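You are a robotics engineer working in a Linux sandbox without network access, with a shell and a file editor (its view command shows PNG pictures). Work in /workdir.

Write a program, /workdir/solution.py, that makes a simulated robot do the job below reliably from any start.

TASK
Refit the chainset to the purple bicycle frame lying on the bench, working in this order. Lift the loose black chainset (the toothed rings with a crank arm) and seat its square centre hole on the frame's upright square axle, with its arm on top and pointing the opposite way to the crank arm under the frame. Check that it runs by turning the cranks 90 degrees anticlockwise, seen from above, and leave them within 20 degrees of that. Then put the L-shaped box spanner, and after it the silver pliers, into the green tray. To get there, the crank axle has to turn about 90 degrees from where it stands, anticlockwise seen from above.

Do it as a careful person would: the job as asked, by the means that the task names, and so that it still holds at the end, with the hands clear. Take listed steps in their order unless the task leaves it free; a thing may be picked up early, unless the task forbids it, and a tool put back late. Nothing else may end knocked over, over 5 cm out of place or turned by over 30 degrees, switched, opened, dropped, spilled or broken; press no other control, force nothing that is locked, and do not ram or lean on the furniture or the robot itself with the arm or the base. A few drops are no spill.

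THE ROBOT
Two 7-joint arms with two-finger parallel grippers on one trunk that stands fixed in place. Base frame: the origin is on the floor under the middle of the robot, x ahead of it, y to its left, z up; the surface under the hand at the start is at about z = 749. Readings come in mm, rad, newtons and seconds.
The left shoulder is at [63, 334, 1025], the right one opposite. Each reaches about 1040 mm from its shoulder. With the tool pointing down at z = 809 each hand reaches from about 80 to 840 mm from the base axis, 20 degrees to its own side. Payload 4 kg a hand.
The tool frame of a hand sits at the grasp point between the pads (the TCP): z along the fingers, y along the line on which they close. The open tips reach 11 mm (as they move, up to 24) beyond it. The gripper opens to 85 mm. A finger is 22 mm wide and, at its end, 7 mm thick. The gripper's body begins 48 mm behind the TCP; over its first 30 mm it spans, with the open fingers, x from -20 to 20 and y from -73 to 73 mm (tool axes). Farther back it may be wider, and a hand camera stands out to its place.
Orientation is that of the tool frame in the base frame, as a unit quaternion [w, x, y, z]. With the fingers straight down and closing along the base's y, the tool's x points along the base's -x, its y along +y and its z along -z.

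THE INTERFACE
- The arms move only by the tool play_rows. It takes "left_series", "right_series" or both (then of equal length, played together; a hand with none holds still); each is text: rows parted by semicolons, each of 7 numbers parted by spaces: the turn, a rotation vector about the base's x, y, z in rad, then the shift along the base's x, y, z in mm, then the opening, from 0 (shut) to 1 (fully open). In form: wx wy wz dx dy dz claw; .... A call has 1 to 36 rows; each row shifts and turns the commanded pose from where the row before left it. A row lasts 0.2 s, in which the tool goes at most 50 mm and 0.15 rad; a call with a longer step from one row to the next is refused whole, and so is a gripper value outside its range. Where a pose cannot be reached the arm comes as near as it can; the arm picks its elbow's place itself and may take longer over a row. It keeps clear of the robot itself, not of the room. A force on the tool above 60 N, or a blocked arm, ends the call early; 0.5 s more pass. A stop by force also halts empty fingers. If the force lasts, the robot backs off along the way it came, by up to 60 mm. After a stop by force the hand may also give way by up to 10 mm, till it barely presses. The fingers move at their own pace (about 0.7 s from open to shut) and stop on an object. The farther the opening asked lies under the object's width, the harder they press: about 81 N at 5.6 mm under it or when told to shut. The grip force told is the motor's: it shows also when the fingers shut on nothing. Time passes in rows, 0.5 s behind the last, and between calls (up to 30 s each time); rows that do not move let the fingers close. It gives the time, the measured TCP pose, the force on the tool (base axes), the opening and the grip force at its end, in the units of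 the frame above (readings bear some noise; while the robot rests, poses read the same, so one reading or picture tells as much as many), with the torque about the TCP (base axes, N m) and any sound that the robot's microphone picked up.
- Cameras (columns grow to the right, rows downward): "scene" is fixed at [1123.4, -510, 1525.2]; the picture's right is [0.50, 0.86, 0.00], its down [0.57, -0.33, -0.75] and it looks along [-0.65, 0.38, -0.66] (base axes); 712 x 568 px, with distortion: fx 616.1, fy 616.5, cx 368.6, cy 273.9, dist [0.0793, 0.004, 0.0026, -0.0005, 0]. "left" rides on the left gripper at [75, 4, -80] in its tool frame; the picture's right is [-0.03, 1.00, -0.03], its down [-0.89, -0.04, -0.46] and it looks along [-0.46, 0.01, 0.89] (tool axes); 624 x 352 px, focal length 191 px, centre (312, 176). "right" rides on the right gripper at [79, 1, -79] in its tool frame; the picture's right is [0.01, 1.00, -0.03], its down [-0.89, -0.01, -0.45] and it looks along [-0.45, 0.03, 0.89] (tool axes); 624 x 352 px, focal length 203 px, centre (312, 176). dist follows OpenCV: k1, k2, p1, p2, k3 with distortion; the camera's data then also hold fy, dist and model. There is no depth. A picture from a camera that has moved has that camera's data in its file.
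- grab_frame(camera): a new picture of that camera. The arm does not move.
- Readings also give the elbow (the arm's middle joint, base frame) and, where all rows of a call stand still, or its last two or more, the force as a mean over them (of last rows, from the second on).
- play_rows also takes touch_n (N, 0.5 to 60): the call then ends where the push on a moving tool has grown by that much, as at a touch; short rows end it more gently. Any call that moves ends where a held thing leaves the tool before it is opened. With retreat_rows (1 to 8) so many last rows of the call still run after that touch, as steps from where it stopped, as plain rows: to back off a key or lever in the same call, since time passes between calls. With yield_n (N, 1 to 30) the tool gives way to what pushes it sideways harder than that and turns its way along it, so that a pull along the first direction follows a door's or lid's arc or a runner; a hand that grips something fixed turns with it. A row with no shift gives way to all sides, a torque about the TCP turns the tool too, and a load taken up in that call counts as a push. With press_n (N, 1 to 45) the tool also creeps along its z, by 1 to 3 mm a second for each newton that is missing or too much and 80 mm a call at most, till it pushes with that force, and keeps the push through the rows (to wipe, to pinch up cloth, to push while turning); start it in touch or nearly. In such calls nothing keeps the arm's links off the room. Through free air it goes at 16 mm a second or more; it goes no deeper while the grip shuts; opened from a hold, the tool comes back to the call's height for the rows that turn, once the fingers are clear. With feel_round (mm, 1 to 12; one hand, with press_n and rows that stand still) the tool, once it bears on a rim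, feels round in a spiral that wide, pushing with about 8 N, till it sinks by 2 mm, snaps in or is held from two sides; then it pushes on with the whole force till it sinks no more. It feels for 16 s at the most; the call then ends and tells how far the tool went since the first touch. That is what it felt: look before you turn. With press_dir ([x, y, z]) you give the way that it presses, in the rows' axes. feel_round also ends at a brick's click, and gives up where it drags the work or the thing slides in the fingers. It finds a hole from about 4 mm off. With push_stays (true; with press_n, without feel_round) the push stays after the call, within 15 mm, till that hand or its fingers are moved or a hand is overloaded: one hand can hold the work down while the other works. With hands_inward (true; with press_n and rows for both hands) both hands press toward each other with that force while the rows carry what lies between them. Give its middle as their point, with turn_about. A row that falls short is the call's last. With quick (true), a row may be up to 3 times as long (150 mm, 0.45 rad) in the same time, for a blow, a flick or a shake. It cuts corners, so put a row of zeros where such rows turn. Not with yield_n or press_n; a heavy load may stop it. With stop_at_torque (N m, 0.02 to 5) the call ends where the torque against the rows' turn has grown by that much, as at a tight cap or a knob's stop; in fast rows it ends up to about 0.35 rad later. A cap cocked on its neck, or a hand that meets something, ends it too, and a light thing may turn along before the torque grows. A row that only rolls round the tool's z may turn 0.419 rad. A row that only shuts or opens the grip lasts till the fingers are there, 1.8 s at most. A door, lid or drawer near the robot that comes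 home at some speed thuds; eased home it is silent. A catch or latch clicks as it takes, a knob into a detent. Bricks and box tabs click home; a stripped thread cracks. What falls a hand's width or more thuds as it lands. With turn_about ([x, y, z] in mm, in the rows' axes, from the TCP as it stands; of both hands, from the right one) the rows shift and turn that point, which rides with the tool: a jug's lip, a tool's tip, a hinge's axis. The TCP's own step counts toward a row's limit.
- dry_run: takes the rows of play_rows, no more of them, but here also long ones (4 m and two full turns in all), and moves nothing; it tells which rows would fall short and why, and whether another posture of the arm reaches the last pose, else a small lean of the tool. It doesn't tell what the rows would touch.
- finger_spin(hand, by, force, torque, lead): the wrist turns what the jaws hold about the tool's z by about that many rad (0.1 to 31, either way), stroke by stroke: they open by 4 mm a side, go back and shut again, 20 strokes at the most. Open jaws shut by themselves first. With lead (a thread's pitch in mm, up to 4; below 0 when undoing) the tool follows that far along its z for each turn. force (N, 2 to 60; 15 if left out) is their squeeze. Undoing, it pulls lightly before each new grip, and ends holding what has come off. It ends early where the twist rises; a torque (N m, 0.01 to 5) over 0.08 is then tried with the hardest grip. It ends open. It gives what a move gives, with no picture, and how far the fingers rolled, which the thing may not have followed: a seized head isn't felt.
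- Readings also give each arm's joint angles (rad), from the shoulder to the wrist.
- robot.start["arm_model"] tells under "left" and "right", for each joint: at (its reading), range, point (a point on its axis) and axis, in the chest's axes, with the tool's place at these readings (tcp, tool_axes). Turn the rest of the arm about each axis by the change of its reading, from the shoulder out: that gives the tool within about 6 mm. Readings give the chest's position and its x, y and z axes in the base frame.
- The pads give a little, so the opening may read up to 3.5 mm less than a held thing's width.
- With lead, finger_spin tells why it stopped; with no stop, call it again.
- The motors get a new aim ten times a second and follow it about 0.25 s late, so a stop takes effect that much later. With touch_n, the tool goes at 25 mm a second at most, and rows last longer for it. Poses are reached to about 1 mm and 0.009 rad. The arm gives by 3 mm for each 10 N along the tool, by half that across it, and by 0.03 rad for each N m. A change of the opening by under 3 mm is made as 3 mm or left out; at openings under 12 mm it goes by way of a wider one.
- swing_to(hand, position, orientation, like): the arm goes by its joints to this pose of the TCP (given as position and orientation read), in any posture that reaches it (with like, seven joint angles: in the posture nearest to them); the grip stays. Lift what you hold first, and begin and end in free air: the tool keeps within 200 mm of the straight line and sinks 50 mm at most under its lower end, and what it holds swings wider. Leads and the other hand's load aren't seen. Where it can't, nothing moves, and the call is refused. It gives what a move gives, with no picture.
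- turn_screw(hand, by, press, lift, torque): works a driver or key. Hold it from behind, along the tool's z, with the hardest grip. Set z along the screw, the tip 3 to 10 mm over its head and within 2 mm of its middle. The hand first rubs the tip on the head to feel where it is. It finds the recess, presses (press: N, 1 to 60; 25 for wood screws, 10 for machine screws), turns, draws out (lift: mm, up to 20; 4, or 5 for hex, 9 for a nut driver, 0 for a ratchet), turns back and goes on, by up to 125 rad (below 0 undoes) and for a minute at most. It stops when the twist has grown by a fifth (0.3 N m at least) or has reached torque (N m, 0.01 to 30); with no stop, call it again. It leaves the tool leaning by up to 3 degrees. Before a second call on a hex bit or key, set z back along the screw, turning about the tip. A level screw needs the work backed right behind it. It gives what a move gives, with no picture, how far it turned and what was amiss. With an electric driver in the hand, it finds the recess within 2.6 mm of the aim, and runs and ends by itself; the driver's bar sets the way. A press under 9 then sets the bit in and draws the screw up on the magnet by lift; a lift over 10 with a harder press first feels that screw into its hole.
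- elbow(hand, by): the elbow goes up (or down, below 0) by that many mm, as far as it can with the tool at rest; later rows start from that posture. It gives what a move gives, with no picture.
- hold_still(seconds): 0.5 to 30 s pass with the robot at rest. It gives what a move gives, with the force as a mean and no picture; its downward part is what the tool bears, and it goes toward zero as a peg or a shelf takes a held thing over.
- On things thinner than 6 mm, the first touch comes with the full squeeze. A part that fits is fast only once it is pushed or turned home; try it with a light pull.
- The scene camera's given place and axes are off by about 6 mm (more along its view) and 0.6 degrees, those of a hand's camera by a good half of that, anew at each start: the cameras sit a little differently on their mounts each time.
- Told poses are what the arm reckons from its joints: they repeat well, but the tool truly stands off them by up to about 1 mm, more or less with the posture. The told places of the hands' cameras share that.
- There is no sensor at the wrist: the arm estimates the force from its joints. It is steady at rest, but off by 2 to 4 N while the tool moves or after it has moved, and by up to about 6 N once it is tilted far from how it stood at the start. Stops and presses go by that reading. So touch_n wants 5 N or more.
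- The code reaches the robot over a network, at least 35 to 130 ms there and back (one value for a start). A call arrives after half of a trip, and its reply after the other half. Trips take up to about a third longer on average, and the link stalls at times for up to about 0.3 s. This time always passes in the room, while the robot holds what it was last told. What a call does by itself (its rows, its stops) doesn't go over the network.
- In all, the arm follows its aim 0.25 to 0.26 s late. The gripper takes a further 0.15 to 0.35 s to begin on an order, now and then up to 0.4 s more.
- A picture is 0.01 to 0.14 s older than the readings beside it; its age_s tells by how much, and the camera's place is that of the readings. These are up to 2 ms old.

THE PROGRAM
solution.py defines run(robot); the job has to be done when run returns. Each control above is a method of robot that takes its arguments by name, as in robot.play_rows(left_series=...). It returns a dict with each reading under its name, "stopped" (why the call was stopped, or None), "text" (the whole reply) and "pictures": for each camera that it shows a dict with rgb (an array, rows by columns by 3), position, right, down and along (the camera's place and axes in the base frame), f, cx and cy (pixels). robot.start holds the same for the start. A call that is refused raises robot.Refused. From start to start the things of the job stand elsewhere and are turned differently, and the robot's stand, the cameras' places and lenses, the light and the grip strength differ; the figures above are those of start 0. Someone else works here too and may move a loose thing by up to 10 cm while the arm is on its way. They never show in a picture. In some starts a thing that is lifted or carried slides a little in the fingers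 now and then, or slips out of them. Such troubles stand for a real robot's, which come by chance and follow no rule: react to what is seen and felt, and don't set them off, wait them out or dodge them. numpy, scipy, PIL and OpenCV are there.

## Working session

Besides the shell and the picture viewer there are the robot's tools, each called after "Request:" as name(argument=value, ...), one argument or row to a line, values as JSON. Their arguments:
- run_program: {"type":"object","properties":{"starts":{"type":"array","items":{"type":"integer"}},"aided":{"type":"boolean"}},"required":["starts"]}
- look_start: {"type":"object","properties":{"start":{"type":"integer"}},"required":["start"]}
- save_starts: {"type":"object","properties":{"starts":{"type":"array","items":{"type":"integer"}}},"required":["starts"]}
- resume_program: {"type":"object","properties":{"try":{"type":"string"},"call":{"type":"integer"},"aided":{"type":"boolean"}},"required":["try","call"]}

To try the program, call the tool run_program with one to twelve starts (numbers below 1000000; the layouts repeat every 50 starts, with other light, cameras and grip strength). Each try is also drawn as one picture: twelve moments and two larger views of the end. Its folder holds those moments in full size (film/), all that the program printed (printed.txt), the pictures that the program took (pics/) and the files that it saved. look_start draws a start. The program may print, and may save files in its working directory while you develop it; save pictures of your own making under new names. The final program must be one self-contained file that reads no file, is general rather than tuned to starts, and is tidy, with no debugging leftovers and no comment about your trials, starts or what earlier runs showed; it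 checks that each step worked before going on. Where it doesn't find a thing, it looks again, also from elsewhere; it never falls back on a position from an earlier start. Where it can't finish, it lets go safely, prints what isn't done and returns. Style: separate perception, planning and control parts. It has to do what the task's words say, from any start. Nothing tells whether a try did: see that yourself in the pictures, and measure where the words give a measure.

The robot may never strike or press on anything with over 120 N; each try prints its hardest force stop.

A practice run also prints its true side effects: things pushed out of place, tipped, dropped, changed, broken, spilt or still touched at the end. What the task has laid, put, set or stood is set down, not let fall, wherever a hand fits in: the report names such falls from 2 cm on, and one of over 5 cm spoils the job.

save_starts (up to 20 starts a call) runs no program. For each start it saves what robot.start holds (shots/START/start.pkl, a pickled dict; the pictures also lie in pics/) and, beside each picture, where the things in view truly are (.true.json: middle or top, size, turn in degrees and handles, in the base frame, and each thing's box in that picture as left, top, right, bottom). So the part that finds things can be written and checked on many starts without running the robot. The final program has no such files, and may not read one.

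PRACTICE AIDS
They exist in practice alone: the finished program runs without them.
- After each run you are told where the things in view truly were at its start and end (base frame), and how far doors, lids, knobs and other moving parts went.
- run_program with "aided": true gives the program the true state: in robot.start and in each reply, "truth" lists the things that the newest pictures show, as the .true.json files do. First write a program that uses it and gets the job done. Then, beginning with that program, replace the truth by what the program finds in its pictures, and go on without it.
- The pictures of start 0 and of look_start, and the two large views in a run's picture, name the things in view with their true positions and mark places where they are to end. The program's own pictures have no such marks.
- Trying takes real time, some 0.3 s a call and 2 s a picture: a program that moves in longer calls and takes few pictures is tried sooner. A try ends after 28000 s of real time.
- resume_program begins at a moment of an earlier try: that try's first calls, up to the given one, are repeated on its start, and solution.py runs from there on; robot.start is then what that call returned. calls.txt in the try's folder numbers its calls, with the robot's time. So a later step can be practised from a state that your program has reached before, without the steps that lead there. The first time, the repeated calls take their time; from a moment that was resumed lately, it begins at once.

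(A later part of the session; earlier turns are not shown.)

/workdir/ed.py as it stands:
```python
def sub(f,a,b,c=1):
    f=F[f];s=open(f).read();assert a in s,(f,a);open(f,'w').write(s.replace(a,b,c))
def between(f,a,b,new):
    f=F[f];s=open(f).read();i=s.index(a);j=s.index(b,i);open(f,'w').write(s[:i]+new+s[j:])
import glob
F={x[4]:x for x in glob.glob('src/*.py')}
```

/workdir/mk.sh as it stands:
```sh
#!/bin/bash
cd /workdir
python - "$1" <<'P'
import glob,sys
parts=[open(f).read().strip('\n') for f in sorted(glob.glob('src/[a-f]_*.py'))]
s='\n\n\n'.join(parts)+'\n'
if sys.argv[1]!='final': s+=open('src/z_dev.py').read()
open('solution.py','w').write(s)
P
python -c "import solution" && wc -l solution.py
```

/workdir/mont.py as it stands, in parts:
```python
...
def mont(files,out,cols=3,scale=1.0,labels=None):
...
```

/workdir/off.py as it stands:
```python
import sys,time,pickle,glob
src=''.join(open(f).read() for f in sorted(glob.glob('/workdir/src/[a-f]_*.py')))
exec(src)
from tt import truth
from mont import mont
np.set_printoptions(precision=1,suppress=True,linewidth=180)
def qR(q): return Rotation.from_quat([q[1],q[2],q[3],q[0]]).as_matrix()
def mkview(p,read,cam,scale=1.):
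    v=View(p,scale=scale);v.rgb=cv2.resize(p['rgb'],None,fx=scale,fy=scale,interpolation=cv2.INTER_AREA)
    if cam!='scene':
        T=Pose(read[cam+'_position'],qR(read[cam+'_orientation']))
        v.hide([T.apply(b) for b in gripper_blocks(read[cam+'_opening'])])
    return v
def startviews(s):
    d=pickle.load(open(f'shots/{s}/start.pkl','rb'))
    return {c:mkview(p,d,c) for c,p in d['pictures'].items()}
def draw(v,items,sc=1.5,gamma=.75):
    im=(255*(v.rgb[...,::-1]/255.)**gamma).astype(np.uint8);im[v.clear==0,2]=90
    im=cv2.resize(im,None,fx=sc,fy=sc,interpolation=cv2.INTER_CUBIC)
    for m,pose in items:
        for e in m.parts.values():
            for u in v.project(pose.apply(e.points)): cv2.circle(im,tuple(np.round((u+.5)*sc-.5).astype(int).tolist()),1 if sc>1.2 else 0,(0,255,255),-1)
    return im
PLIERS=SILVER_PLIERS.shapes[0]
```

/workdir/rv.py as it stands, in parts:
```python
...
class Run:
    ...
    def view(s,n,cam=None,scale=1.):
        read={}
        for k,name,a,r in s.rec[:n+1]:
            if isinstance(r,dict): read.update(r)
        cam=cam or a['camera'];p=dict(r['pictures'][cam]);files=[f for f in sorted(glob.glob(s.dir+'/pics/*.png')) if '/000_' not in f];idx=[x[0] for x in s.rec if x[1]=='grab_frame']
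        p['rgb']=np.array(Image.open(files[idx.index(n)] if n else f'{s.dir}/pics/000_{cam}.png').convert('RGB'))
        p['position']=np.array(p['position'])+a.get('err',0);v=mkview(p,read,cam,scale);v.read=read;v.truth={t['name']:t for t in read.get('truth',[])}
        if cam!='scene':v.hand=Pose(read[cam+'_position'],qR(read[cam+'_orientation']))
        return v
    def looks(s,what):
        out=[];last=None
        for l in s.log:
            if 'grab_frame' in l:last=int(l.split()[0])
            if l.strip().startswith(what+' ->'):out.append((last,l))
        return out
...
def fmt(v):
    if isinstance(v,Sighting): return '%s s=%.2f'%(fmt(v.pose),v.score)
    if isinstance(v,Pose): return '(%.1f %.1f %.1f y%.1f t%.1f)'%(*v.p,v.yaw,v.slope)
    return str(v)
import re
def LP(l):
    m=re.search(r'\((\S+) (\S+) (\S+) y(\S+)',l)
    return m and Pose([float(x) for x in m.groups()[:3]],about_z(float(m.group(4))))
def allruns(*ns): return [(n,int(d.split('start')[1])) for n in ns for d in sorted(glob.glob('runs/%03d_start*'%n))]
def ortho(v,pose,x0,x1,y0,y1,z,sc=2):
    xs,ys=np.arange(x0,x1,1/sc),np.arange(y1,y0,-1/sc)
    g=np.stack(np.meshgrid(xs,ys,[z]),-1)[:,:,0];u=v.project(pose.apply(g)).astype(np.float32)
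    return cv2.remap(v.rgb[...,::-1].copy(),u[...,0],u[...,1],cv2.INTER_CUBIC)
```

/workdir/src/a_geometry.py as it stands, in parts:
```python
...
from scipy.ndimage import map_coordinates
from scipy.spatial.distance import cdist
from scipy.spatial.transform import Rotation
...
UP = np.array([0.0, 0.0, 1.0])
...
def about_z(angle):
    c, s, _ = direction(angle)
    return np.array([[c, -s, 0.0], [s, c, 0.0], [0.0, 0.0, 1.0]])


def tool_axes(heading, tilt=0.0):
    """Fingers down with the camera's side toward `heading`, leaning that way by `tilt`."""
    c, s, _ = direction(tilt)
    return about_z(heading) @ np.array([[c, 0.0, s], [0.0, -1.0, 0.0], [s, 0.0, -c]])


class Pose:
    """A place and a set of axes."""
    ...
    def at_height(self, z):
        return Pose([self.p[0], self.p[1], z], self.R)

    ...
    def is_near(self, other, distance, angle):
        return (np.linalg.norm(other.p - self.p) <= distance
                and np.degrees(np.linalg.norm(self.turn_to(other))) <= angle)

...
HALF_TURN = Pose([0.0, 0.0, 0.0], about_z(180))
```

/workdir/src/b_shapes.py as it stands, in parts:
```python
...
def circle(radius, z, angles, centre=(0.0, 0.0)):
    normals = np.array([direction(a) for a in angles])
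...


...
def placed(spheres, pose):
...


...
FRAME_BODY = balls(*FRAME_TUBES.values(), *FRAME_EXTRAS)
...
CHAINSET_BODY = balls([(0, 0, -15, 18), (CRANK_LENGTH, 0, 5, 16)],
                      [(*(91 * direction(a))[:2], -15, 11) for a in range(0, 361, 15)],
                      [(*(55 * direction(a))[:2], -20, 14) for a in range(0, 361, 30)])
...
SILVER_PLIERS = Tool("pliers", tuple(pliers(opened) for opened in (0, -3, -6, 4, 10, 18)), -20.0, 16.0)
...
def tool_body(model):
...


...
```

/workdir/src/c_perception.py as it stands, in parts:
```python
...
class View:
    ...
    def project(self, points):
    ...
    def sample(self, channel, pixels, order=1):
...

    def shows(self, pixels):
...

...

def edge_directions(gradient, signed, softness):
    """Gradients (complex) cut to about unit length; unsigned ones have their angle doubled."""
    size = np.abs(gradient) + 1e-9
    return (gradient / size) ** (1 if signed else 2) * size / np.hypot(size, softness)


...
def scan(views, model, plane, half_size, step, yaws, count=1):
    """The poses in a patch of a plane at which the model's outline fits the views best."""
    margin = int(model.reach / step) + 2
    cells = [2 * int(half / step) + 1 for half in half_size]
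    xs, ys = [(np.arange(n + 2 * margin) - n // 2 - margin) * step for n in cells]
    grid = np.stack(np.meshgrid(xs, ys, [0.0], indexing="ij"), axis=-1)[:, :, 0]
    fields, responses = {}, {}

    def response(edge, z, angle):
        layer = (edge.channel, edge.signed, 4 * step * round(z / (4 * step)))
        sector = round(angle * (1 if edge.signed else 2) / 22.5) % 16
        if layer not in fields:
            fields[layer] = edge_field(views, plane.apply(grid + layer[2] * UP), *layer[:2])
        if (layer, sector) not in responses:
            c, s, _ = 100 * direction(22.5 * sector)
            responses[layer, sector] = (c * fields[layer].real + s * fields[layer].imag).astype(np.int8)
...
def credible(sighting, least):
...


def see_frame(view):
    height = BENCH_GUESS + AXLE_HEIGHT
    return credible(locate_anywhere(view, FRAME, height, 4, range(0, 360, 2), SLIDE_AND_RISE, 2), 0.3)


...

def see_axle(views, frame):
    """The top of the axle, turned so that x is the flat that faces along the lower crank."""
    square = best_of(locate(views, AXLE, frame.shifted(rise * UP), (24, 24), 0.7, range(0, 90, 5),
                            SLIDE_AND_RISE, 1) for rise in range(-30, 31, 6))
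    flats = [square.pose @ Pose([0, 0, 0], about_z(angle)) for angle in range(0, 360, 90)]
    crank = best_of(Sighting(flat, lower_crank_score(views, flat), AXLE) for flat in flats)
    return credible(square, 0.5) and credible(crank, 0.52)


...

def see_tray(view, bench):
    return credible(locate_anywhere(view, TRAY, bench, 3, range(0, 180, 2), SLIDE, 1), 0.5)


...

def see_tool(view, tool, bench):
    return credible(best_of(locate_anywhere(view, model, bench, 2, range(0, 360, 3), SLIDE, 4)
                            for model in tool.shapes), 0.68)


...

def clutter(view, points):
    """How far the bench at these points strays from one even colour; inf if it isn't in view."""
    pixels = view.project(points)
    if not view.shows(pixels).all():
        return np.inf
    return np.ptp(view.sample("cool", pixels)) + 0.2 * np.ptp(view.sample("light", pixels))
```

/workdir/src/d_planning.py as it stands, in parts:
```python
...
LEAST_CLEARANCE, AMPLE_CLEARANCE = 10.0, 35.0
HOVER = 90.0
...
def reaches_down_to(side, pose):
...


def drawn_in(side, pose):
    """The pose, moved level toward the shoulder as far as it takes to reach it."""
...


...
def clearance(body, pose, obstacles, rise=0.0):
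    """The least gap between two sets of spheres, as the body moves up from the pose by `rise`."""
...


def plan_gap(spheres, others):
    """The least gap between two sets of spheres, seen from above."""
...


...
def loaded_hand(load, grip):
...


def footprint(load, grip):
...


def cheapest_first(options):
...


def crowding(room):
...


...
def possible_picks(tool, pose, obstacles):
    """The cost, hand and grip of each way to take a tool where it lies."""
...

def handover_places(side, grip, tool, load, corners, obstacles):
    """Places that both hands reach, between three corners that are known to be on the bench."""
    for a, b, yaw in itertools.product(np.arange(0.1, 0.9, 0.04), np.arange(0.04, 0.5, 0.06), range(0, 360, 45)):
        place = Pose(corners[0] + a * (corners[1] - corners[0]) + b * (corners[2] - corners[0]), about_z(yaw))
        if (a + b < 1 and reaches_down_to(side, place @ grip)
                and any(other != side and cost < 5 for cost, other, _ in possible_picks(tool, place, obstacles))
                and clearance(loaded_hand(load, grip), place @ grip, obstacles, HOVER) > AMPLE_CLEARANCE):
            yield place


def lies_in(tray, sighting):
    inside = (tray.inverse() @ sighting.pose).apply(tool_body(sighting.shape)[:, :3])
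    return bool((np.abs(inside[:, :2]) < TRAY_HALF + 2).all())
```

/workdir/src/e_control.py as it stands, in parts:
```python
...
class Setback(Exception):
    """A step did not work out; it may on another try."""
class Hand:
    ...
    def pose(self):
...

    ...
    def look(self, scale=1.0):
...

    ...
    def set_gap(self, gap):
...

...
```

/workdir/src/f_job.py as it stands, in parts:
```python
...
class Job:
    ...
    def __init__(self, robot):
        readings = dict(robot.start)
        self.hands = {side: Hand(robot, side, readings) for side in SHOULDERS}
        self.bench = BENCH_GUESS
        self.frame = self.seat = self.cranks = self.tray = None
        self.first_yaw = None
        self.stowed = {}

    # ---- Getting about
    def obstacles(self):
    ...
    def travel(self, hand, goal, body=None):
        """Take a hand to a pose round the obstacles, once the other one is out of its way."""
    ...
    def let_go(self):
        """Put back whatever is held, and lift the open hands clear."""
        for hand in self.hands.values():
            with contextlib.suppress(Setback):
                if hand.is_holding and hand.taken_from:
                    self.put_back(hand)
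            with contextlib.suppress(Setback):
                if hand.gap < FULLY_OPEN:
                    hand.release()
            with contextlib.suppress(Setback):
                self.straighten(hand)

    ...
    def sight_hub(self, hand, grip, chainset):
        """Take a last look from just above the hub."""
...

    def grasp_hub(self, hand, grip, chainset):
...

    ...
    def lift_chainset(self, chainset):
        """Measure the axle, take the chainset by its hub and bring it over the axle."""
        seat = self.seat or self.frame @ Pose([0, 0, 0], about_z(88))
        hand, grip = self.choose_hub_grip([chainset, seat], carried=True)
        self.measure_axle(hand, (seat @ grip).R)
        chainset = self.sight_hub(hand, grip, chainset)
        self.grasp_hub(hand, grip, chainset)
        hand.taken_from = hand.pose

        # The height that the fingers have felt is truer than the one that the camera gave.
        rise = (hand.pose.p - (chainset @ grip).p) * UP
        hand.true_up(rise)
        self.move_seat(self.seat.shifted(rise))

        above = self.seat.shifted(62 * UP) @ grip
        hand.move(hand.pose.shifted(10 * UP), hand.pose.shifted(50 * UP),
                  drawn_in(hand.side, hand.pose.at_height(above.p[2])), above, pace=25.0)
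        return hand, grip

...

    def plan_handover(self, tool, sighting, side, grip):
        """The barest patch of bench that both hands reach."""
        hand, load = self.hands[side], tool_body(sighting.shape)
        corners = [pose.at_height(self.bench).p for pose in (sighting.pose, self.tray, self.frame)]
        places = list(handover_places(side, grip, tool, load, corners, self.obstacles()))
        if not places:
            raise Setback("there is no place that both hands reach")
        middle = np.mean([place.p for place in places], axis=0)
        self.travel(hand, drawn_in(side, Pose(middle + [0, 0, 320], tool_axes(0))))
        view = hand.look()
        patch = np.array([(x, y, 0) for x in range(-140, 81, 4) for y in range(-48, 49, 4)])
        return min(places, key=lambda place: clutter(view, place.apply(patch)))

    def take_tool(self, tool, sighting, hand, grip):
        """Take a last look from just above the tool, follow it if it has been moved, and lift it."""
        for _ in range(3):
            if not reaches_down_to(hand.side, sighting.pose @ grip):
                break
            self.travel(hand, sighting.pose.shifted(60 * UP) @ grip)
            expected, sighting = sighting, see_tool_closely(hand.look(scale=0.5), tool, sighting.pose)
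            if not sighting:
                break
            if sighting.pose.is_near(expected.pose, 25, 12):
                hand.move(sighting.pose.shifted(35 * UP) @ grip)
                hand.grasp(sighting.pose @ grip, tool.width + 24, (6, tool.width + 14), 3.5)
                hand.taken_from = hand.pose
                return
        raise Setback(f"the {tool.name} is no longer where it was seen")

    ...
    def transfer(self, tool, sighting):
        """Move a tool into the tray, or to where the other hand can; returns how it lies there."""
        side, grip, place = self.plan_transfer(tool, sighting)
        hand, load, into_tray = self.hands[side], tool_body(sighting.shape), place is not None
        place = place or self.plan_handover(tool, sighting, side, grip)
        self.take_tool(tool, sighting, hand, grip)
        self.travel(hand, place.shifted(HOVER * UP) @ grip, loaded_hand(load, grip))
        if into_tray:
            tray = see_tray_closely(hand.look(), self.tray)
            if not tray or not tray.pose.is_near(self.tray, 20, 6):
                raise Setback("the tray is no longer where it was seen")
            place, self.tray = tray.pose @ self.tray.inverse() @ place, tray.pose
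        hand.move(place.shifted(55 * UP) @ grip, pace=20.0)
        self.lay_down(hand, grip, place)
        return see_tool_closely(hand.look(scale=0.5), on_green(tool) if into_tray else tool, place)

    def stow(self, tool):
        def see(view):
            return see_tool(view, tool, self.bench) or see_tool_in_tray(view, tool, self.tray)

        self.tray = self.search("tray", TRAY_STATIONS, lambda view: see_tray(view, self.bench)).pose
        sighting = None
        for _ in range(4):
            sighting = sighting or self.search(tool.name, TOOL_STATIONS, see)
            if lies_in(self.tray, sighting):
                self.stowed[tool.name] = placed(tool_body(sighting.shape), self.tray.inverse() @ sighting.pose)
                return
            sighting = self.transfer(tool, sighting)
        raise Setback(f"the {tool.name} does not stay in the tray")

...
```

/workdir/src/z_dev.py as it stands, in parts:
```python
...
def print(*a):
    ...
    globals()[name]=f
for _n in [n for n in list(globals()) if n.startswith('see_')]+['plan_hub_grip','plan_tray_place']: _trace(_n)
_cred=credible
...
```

View /workdir/v/t10.png

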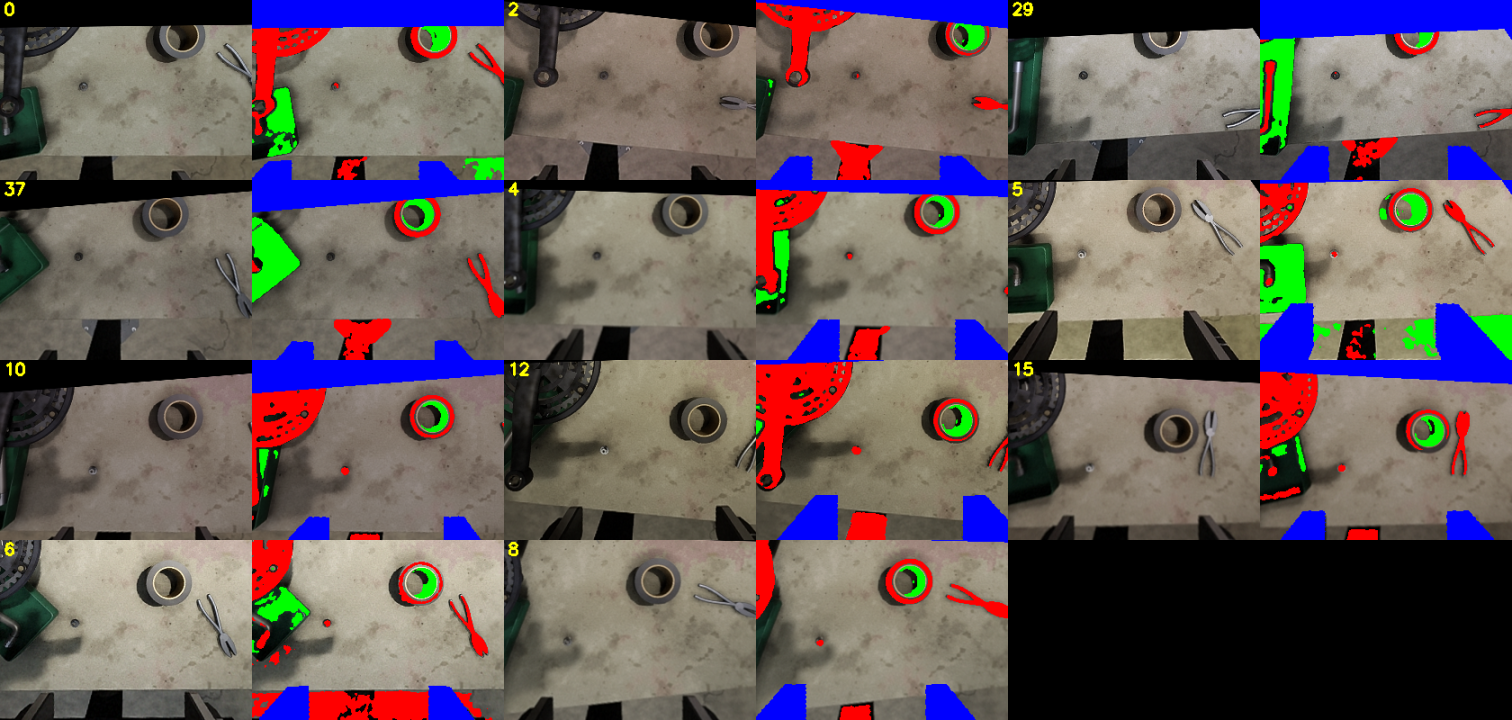

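```bash
cd /workdir && cat src/a_geometry.py | sed -n 1,92p; cat > e1.py <<'EOF'
from ed import *
sub('c','credible(crank, 0.52)','credible(crank, 0.62)')
s=open('src/c_perception.py').read();i=s.index('def clutter(')
open('src/c_perception.py','w').write(s[:i]+'''def see_clutter(view, middle):
    """Spheres on all that is hidden or stands out by its hue, on the bench round a bare middle."""
    grid = plane_grid(np.arange(-240, 241, 3), np.arange(-390, 391, 3)) + middle + 8 * UP
    pixels = view.project(grid)
    hue = cv2.GaussianBlur(view.sample("cool", pixels), (0, 0), 1.0)
    bare = np.median(hue[np.linalg.norm(grid - middle, axis=2) < 110])
    odd = (hue > bare + 0.55) | (view.sample("green", pixels) > 1.5) | ~view.shows(pixels)
    spots = np.unique(12 * np.round(grid[odd] / 12), axis=0)
    return np.c_[spots, np.full(len(spots), 6.0)]


''')
sub('c','''    grid = np.stack(np.meshgrid(xs, ys, [0.0], indexing="ij"), axis=-1)[:, :, 0]
    fields, responses = {}, {}
''','''    grid, fields, responses = plane_grid(xs, ys), {}, {}
''')
sub('c','''def edge_directions(''','''def plane_grid(xs, ys):
    return np.stack(np.meshgrid(xs, ys, [0.0], indexing="ij"), axis=-1)[:, :, 0]


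def edge_directions(''')
between('d','def handover_places','def lies_in','''def plan_handover_place(side, grip, tool, load, on_bench, clutter, obstacles):
    """The roomiest place that both hands reach, well inside the points known to be on the bench."""
    borders, options = ConvexHull(on_bench[:, :2], qhull_options="QJ").equations, []
    for x, y in itertools.product(range(260, 720, 20), range(-360, 361, 20)):
        margin = -(borders @ [x, y, 1]).max()
        for yaw in range(0, 360, 30) if margin > 0 else ():
            place = Pose([x, y, on_bench[0, 2]], about_z(yaw))
            if reaches_down_to(side, place @ grip):
                gap = plan_gap(placed(footprint(load, grip), place), clutter)
                options.append((crowding(gap / 4) + crowding(margin / 2 + LEAST_CLEARANCE), place))
    for _, place in cheapest_first(options):
        if (any(other != side and cost < 5 for cost, other, _ in possible_picks(tool, place, obstacles))
                and clearance(loaded_hand(load, grip), place @ grip, obstacles, HOVER) > AMPLE_CLEARANCE):
            return place
    return None


''')
sub('a','from scipy.spatial.distance','from scipy.spatial import ConvexHull\nfrom scipy.spatial.distance')
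between('f','    def plan_handover','    def take_tool','''    def plan_handover(self, tool, load, hand, grip):
        """Look for a bare patch of bench that both hands reach."""
        on_bench = np.array([pose.at_height(self.bench).p for pose in (self.frame, self.tray, *self.found.values())])
        middle = on_bench[1:].mean(axis=0)
        self.travel(hand, drawn_in(hand.side, Pose(middle + 320 * UP, tool_axes(0))))
        clutter = see_clutter(hand.look(), middle)
        place = plan_handover_place(hand.side, grip, tool, load, on_bench, clutter, self.obstacles())
        if place is None:
            raise Setback("there is no bare place that both hands reach")
        return place

''')
sub('f','self.plan_handover(tool, sighting, side, grip)','self.plan_handover(tool, load, hand, grip)')
sub('f','''        self.stowed = {}
''','''        self.found, self.stowed = {}, {}
''')
sub('f','''                return
            sighting = self.transfer(tool, sighting)''','''                return
            self.found.setdefault(tool.name, sighting.pose)
            sighting = self.transfer(tool, sighting)''')
sub('f','''            with contextlib.suppress(Setback):
                if hand.is_holding and hand.taken_from:''','''            with contextlib.suppress(Setback):
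                hand.set_gap(hand.gap)
                if hand.is_holding and hand.taken_from:''')
sub('f','''        chainset = self.sight_hub(hand, grip, chainset)
        self.grasp_hub(hand, grip, chainset)
''','''        if not self.seat.is_near(seat, 60, 12):
            raise Setback("the axle stands so that the chainset needs another grip")
        chainset = self.sight_hub(hand, grip, chainset)
        self.grasp_hub(hand, grip, chainset)
''')
sub('z',"    return str(v)\n","    return str(v)[:40].replace('\\n',' ')\n")
sub('z',"'plan_tray_place']","'plan_tray_place','plan_handover_place']")
EOF
python3 e1.py; cat > t12.py <<'EOF'
from rv import *
out=[]
for r,s in allruns(13,15):
    R=Run(r,s);T=LP(R.looks('see_tray')[0][1]);bench=T.p[2]
    ks=[int(l.split()[0]) for l,m in zip(R.log,R.log[1:]) if 'grab_frame' in l and not m.startswith(' ') and int(l.split()[0])>R.looks('see_tray')[0][0]]
    if not ks: continue
    v=R.view(ks[0]);O=Pose([0,0,bench],about_z(-90));tl=[LP(l) for k,l in R.looks('see_tool') if k<ks[0] and LP(l)]
    F=LP(R.looks('see_frame')[0][1]);A=LP(R.looks('see_axle')[0][1]);F=Pose(A.p,F.R);C=F@HALF_TURN
    obs=np.vstack([placed(FRAME_BODY,F),placed(CHAINSET_BODY,C)])
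    ob=np.array([p.at_height(bench).p for p in (F,T,tl[0],tl[-1])]);t=time.time()
    cl=see_clutter(v,ob[1:].mean(0));load=tool_body(PLIERS);_,side,grip=possible_picks(SILVER_PLIERS,tl[-1],obs)[0]
    pl=plan_handover_place(side,grip,SILVER_PLIERS,load,ob,cl,obs);print(s,fmt(pl),pl and round(plan_gap(placed(load,pl),cl)),len(cl),round(time.time()-t,1),ob[1:].mean(0)-v.hand.p)
    im=ortho(v,O,-250,450,250,750,8,.5)
    for pts,col in ((cl,(0,0,255)),(placed(load,pl),(0,255,255)),(ob,(255,0,0))):
        for p in pts: cv2.circle(im,(int((-p[1]+250)*.5),int((750-p[0])*.5)),1 if pts is cl else 2,col,-1)
    cv2.putText(im,str(s),(4,16),0,.6,(0,255,255),2);out.append(im)
mont(out,'v/t10.png',4,1)
EOF
python3 t12.py
```

```text
"""Refit a chainset to a bicycle frame, give the cranks a quarter turn and put two tools away.

The parts of this file: geometry, shapes, perception, planning, control and the job itself.
Lengths are in mm and angles in degrees, in the robot's base frame unless said otherwise.
"""
import contextlib
import itertools
from collections import namedtuple

import cv2
import numpy as np
from scipy.ndimage import map_coordinates
from scipy.spatial.distance import cdist
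from scipy.spatial.transform import Rotation

# ======================================================================================
# Geometry
# ======================================================================================

UP = np.array([0.0, 0.0, 1.0])


def wrap(angle):
    return (angle + 180.0) % 360.0 - 180.0


def direction(angle):
    return np.array([np.cos(np.radians(angle)), np.sin(np.radians(angle)), 0.0])


def bearing(vector):
    return float(np.degrees(np.arctan2(vector[1], vector[0])))


def rotation(vector):
    """The matrix of a rotation vector given in rad."""
    return Rotation.from_rotvec(vector).as_matrix()


def about_z(angle):
    c, s, _ = direction(angle)
    return np.array([[c, -s, 0.0], [s, c, 0.0], [0.0, 0.0, 1.0]])


def tool_axes(heading, tilt=0.0):
    """Fingers down with the camera's side toward `heading`, leaning that way by `tilt`."""
    c, s, _ = direction(tilt)
    return about_z(heading) @ np.array([[c, 0.0, s], [0.0, -1.0, 0.0], [s, 0.0, -c]])


class Pose:
    """A place and a set of axes."""

    def __init__(self, position, axes=None):
        self.p = np.array(position, float)
        self.R = np.eye(3) if axes is None else axes

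    def __matmul__(self, other):
        return Pose(self.p + self.R @ other.p, self.R @ other.R)

    def inverse(self):
        return Pose(-self.R.T @ self.p, self.R.T)

    def apply(self, points):
        return np.asarray(points, float) @ self.R.T + self.p

    def shifted(self, shift):
        return Pose(self.p + shift, self.R)

    def at_height(self, z):
        return Pose([self.p[0], self.p[1], z], self.R)

    def turn_to(self, other):
        """The rotation vector, in rad, that takes these axes to the other's."""
        return Rotation.from_matrix(other.R @ self.R.T).as_rotvec()

    def is_near(self, other, distance, angle):
        return (np.linalg.norm(other.p - self.p) <= distance
                and np.degrees(np.linalg.norm(self.turn_to(other))) <= angle)

    @property
    def yaw(self):
        return bearing(self.R[:, 0])

    @property
    def slope(self):
        return float(np.degrees(np.arccos(np.clip(abs(self.R[2, 2]), 0.0, 1.0))))


HALF_TURN = Pose([0.0, 0.0, 0.0], about_z(180))


0 (440.0 -160.0 747.9 y90.0 t0.0) 108 842 0.6 [ -80.7  -79.5 -319.5]
2 (520.0 -180.0 756.6 y-150.0 t0.0) 83 791 0.5 [ -79.6  -29.8 -319.8]
29 (480.0 -200.0 758.0 y-90.0 t0.0) 76 1056 0.5 [ -78.3  -52.4 -320.6]
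37 (480.0 -160.0 757.9 y60.0 t0.0) 82 801 0.4 [ -72.7  -18.5 -319.8]
4 (480.0 -160.0 756.2 y90.0 t0.0) 86 729 0.4 [ -82.2  -33.1 -320.2]
5 (500.0 -180.0 742.6 y-60.0 t0.0) 69 937 0.5 [-102.3   -5.6 -319.4]
10 (420.0 -240.0 750.9 y-90.0 t0.0) 82 762 0.5 [ -95.3  -17.1 -319.5]
12 (520.0 -140.0 747.6 y30.0 t0.0) 71 882 0.5 [ -92.1  -11.8 -320. ]
15 (440.0 -100.0 747.3 y30.0 t0.0) 67 1014 0.6 [-103.7   13.8 -319.9]
6 (460.0 -100.0 763.2 y90.0 t0.0) 80 1113 0.4 [ -80.1    1.6 -319.9]
8 (460.0 -100.0 743.0 y90.0 t0.0) 80 848 0.5 [ -99.3  -14.6 -320.9]
```

View /workdir/v/t10.png

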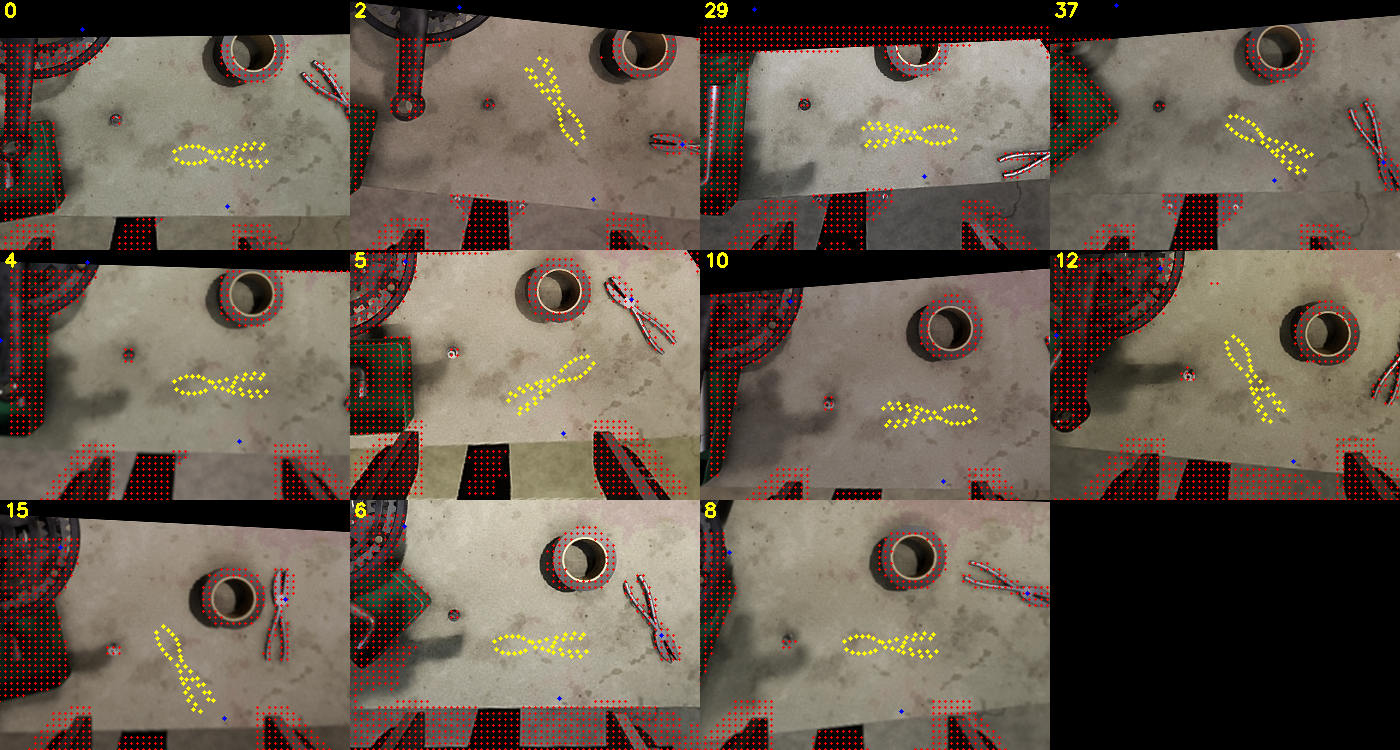

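```bash
cd /workdir && cat > e1.py <<'EOF'
from ed import *
sub('d','crowding(gap / 4) + crowding(margin / 2 + LEAST_CLEARANCE), place','max(130 - gap, 0) ** 2 + 4 * max(50 - margin, 0) ** 2, place')
sub('f','Pose(middle + 320 * UP, tool_axes(0))','Pose(middle + [50, 0, 330], tool_axes(0))')
EOF
python3 e1.py; ./mk.sh
cat > chk.py <<'EOF'
# chk.py RUN : one line for each start
import sys,glob,re
for n in sys.argv[1:]:
  for d in sorted(glob.glob('runs/%03d_start*'%int(n)),key=lambda d:int(d.split('start')[1])):
    L=open(d+'/log.txt').read()
    f=re.findall(r'see_frame -> \(\S+ \S+ \S+ y(\S+) .* s=(\S+)',L);a=re.findall(r'see_axle -> \(\S+ \S+ \S+ y(\S+) .* s=(\S+)',L)
    sc=lambda w:min([float(x) for x in re.findall(w+r' -> .* s=(\S+)',L)] or [0])
    print(d[5:],'crank-frame',[round(float(x[0])-float(f[0][0])) for x in a],'|',re.findall(r'NOTE seated (.*)',L)[-1:][0][-45:] if 'NOTE seated' in L else None,'| turned',re.findall(r'NOTE turned (\S+)',L),'| min',*['%.2f'%sc(w) for w in ('see_frame','see_axle','see_chainset','see_chainset_closely','see_tray','see_tray_closely','see_tool','see_tool_closely')],'| 2nd touch',len(re.findall(r"touch_n': 1[02]",L)))
EOF
python3 chk.py 13 15
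```

```text
1453 solution.py
013_start0 crank-frame [-94] | snap [ 0.  -0.1  1.6] | turned ['92.14'] | min 0.54 0.78 0.97 0.69 0.89 0.00 0.82 0.78 | 2nd touch 0
013_start2 crank-frame [-89] | snap [-0.1  0.3  1.5] | turned ['92.72'] | min 0.49 0.80 0.93 0.74 0.91 0.00 0.85 0.57 | 2nd touch 1
013_start4 crank-frame [-86] | snap [0.5 1.3 0.2] | turned ['92.38'] | min 0.47 0.77 0.95 0.61 0.72 0.00 0.77 0.67 | 2nd touch 0
013_start5 crank-frame [-91] | snap [0.1 0.2 0.5] | turned ['91.73'] | min 0.50 0.87 0.98 0.83 0.99 0.00 0.82 0.83 | 2nd touch 0
013_start29 crank-frame [-95] | snap [-0.1 -0.3  0.9] | turned ['92.27'] | min 0.50 0.88 0.94 0.79 0.83 0.00 0.76 0.77 | 2nd touch 3
013_start37 crank-frame [-89] | snap [-0.  -0.4  1.3] | turned ['92.52'] | min 0.49 0.90 0.98 0.86 0.94 0.00 0.77 0.85 | 2nd touch 0
015_start6 crank-frame [-91] | snap [ 0.1 -0.3  0.3] | turned ['91.71'] | min 0.53 0.86 0.85 0.73 0.84 0.48 0.77 0.87 | 2nd touch 1
015_start7 crank-frame [-90, -90] |  [-0.1 -0.5  0.6] | turned ['91.13'] | min 0.56 0.88 0.92 0.81 0.93 0.80 0.84 0.75 | 2nd touch 1
015_start8 crank-frame [-91] | snap [-0.5 -1.5 -0.1] | turned ['91.91'] | min 0.53 0.84 0.96 0.82 0.86 0.84 0.75 0.86 | 2nd touch 1
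015_start9 crank-frame [-89] | snap [ 0.2 -0.2  0.3] | turned ['91.93'] | min 0.59 0.81 0.95 0.77 0.88 0.79 0.80 0.89 | 2nd touch 0
015_start10 crank-frame [-95] | snap [1.  0.7 1.9] | turned ['92.17'] | min 0.59 0.77 0.89 0.69 0.81 0.46 0.82 0.73 | 2nd touch 1
015_start11 crank-frame [-181, -180] | snap [ 0.3 -0.9  2.1] | turned ['91.90'] | min 0.52 0.77 0.85 0.73 0.56 0.87 0.80 0.84 | 2nd touch 1
015_start12 crank-frame [-90] | snap [ 0.1 -0.6  1. ] | turned ['93.69'] | min 0.45 0.88 0.95 0.66 0.81 0.76 0.71 0.73 | 2nd touch 0
015_start13 crank-frame [-91] | snap [-0.1 -0.5  1.2] | turned ['91.41'] | min 0.51 0.85 0.87 0.73 0.93 0.73 0.83 0.82 | 2nd touch 0
015_start14 crank-frame [-89] | snap [ 0.  -0.5  0.8] | turned ['92.40'] | min 0.44 0.79 0.97 0.79 0.65 0.96 0.86 0.80 | 2nd touch 0
015_start15 crank-frame [-92] | snap [-0.  -0.5 -0.6] | turned ['91.86'] | min 0.50 0.85 0.92 0.78 0.98 0.77 0.81 0.82 | 2nd touch 0
```

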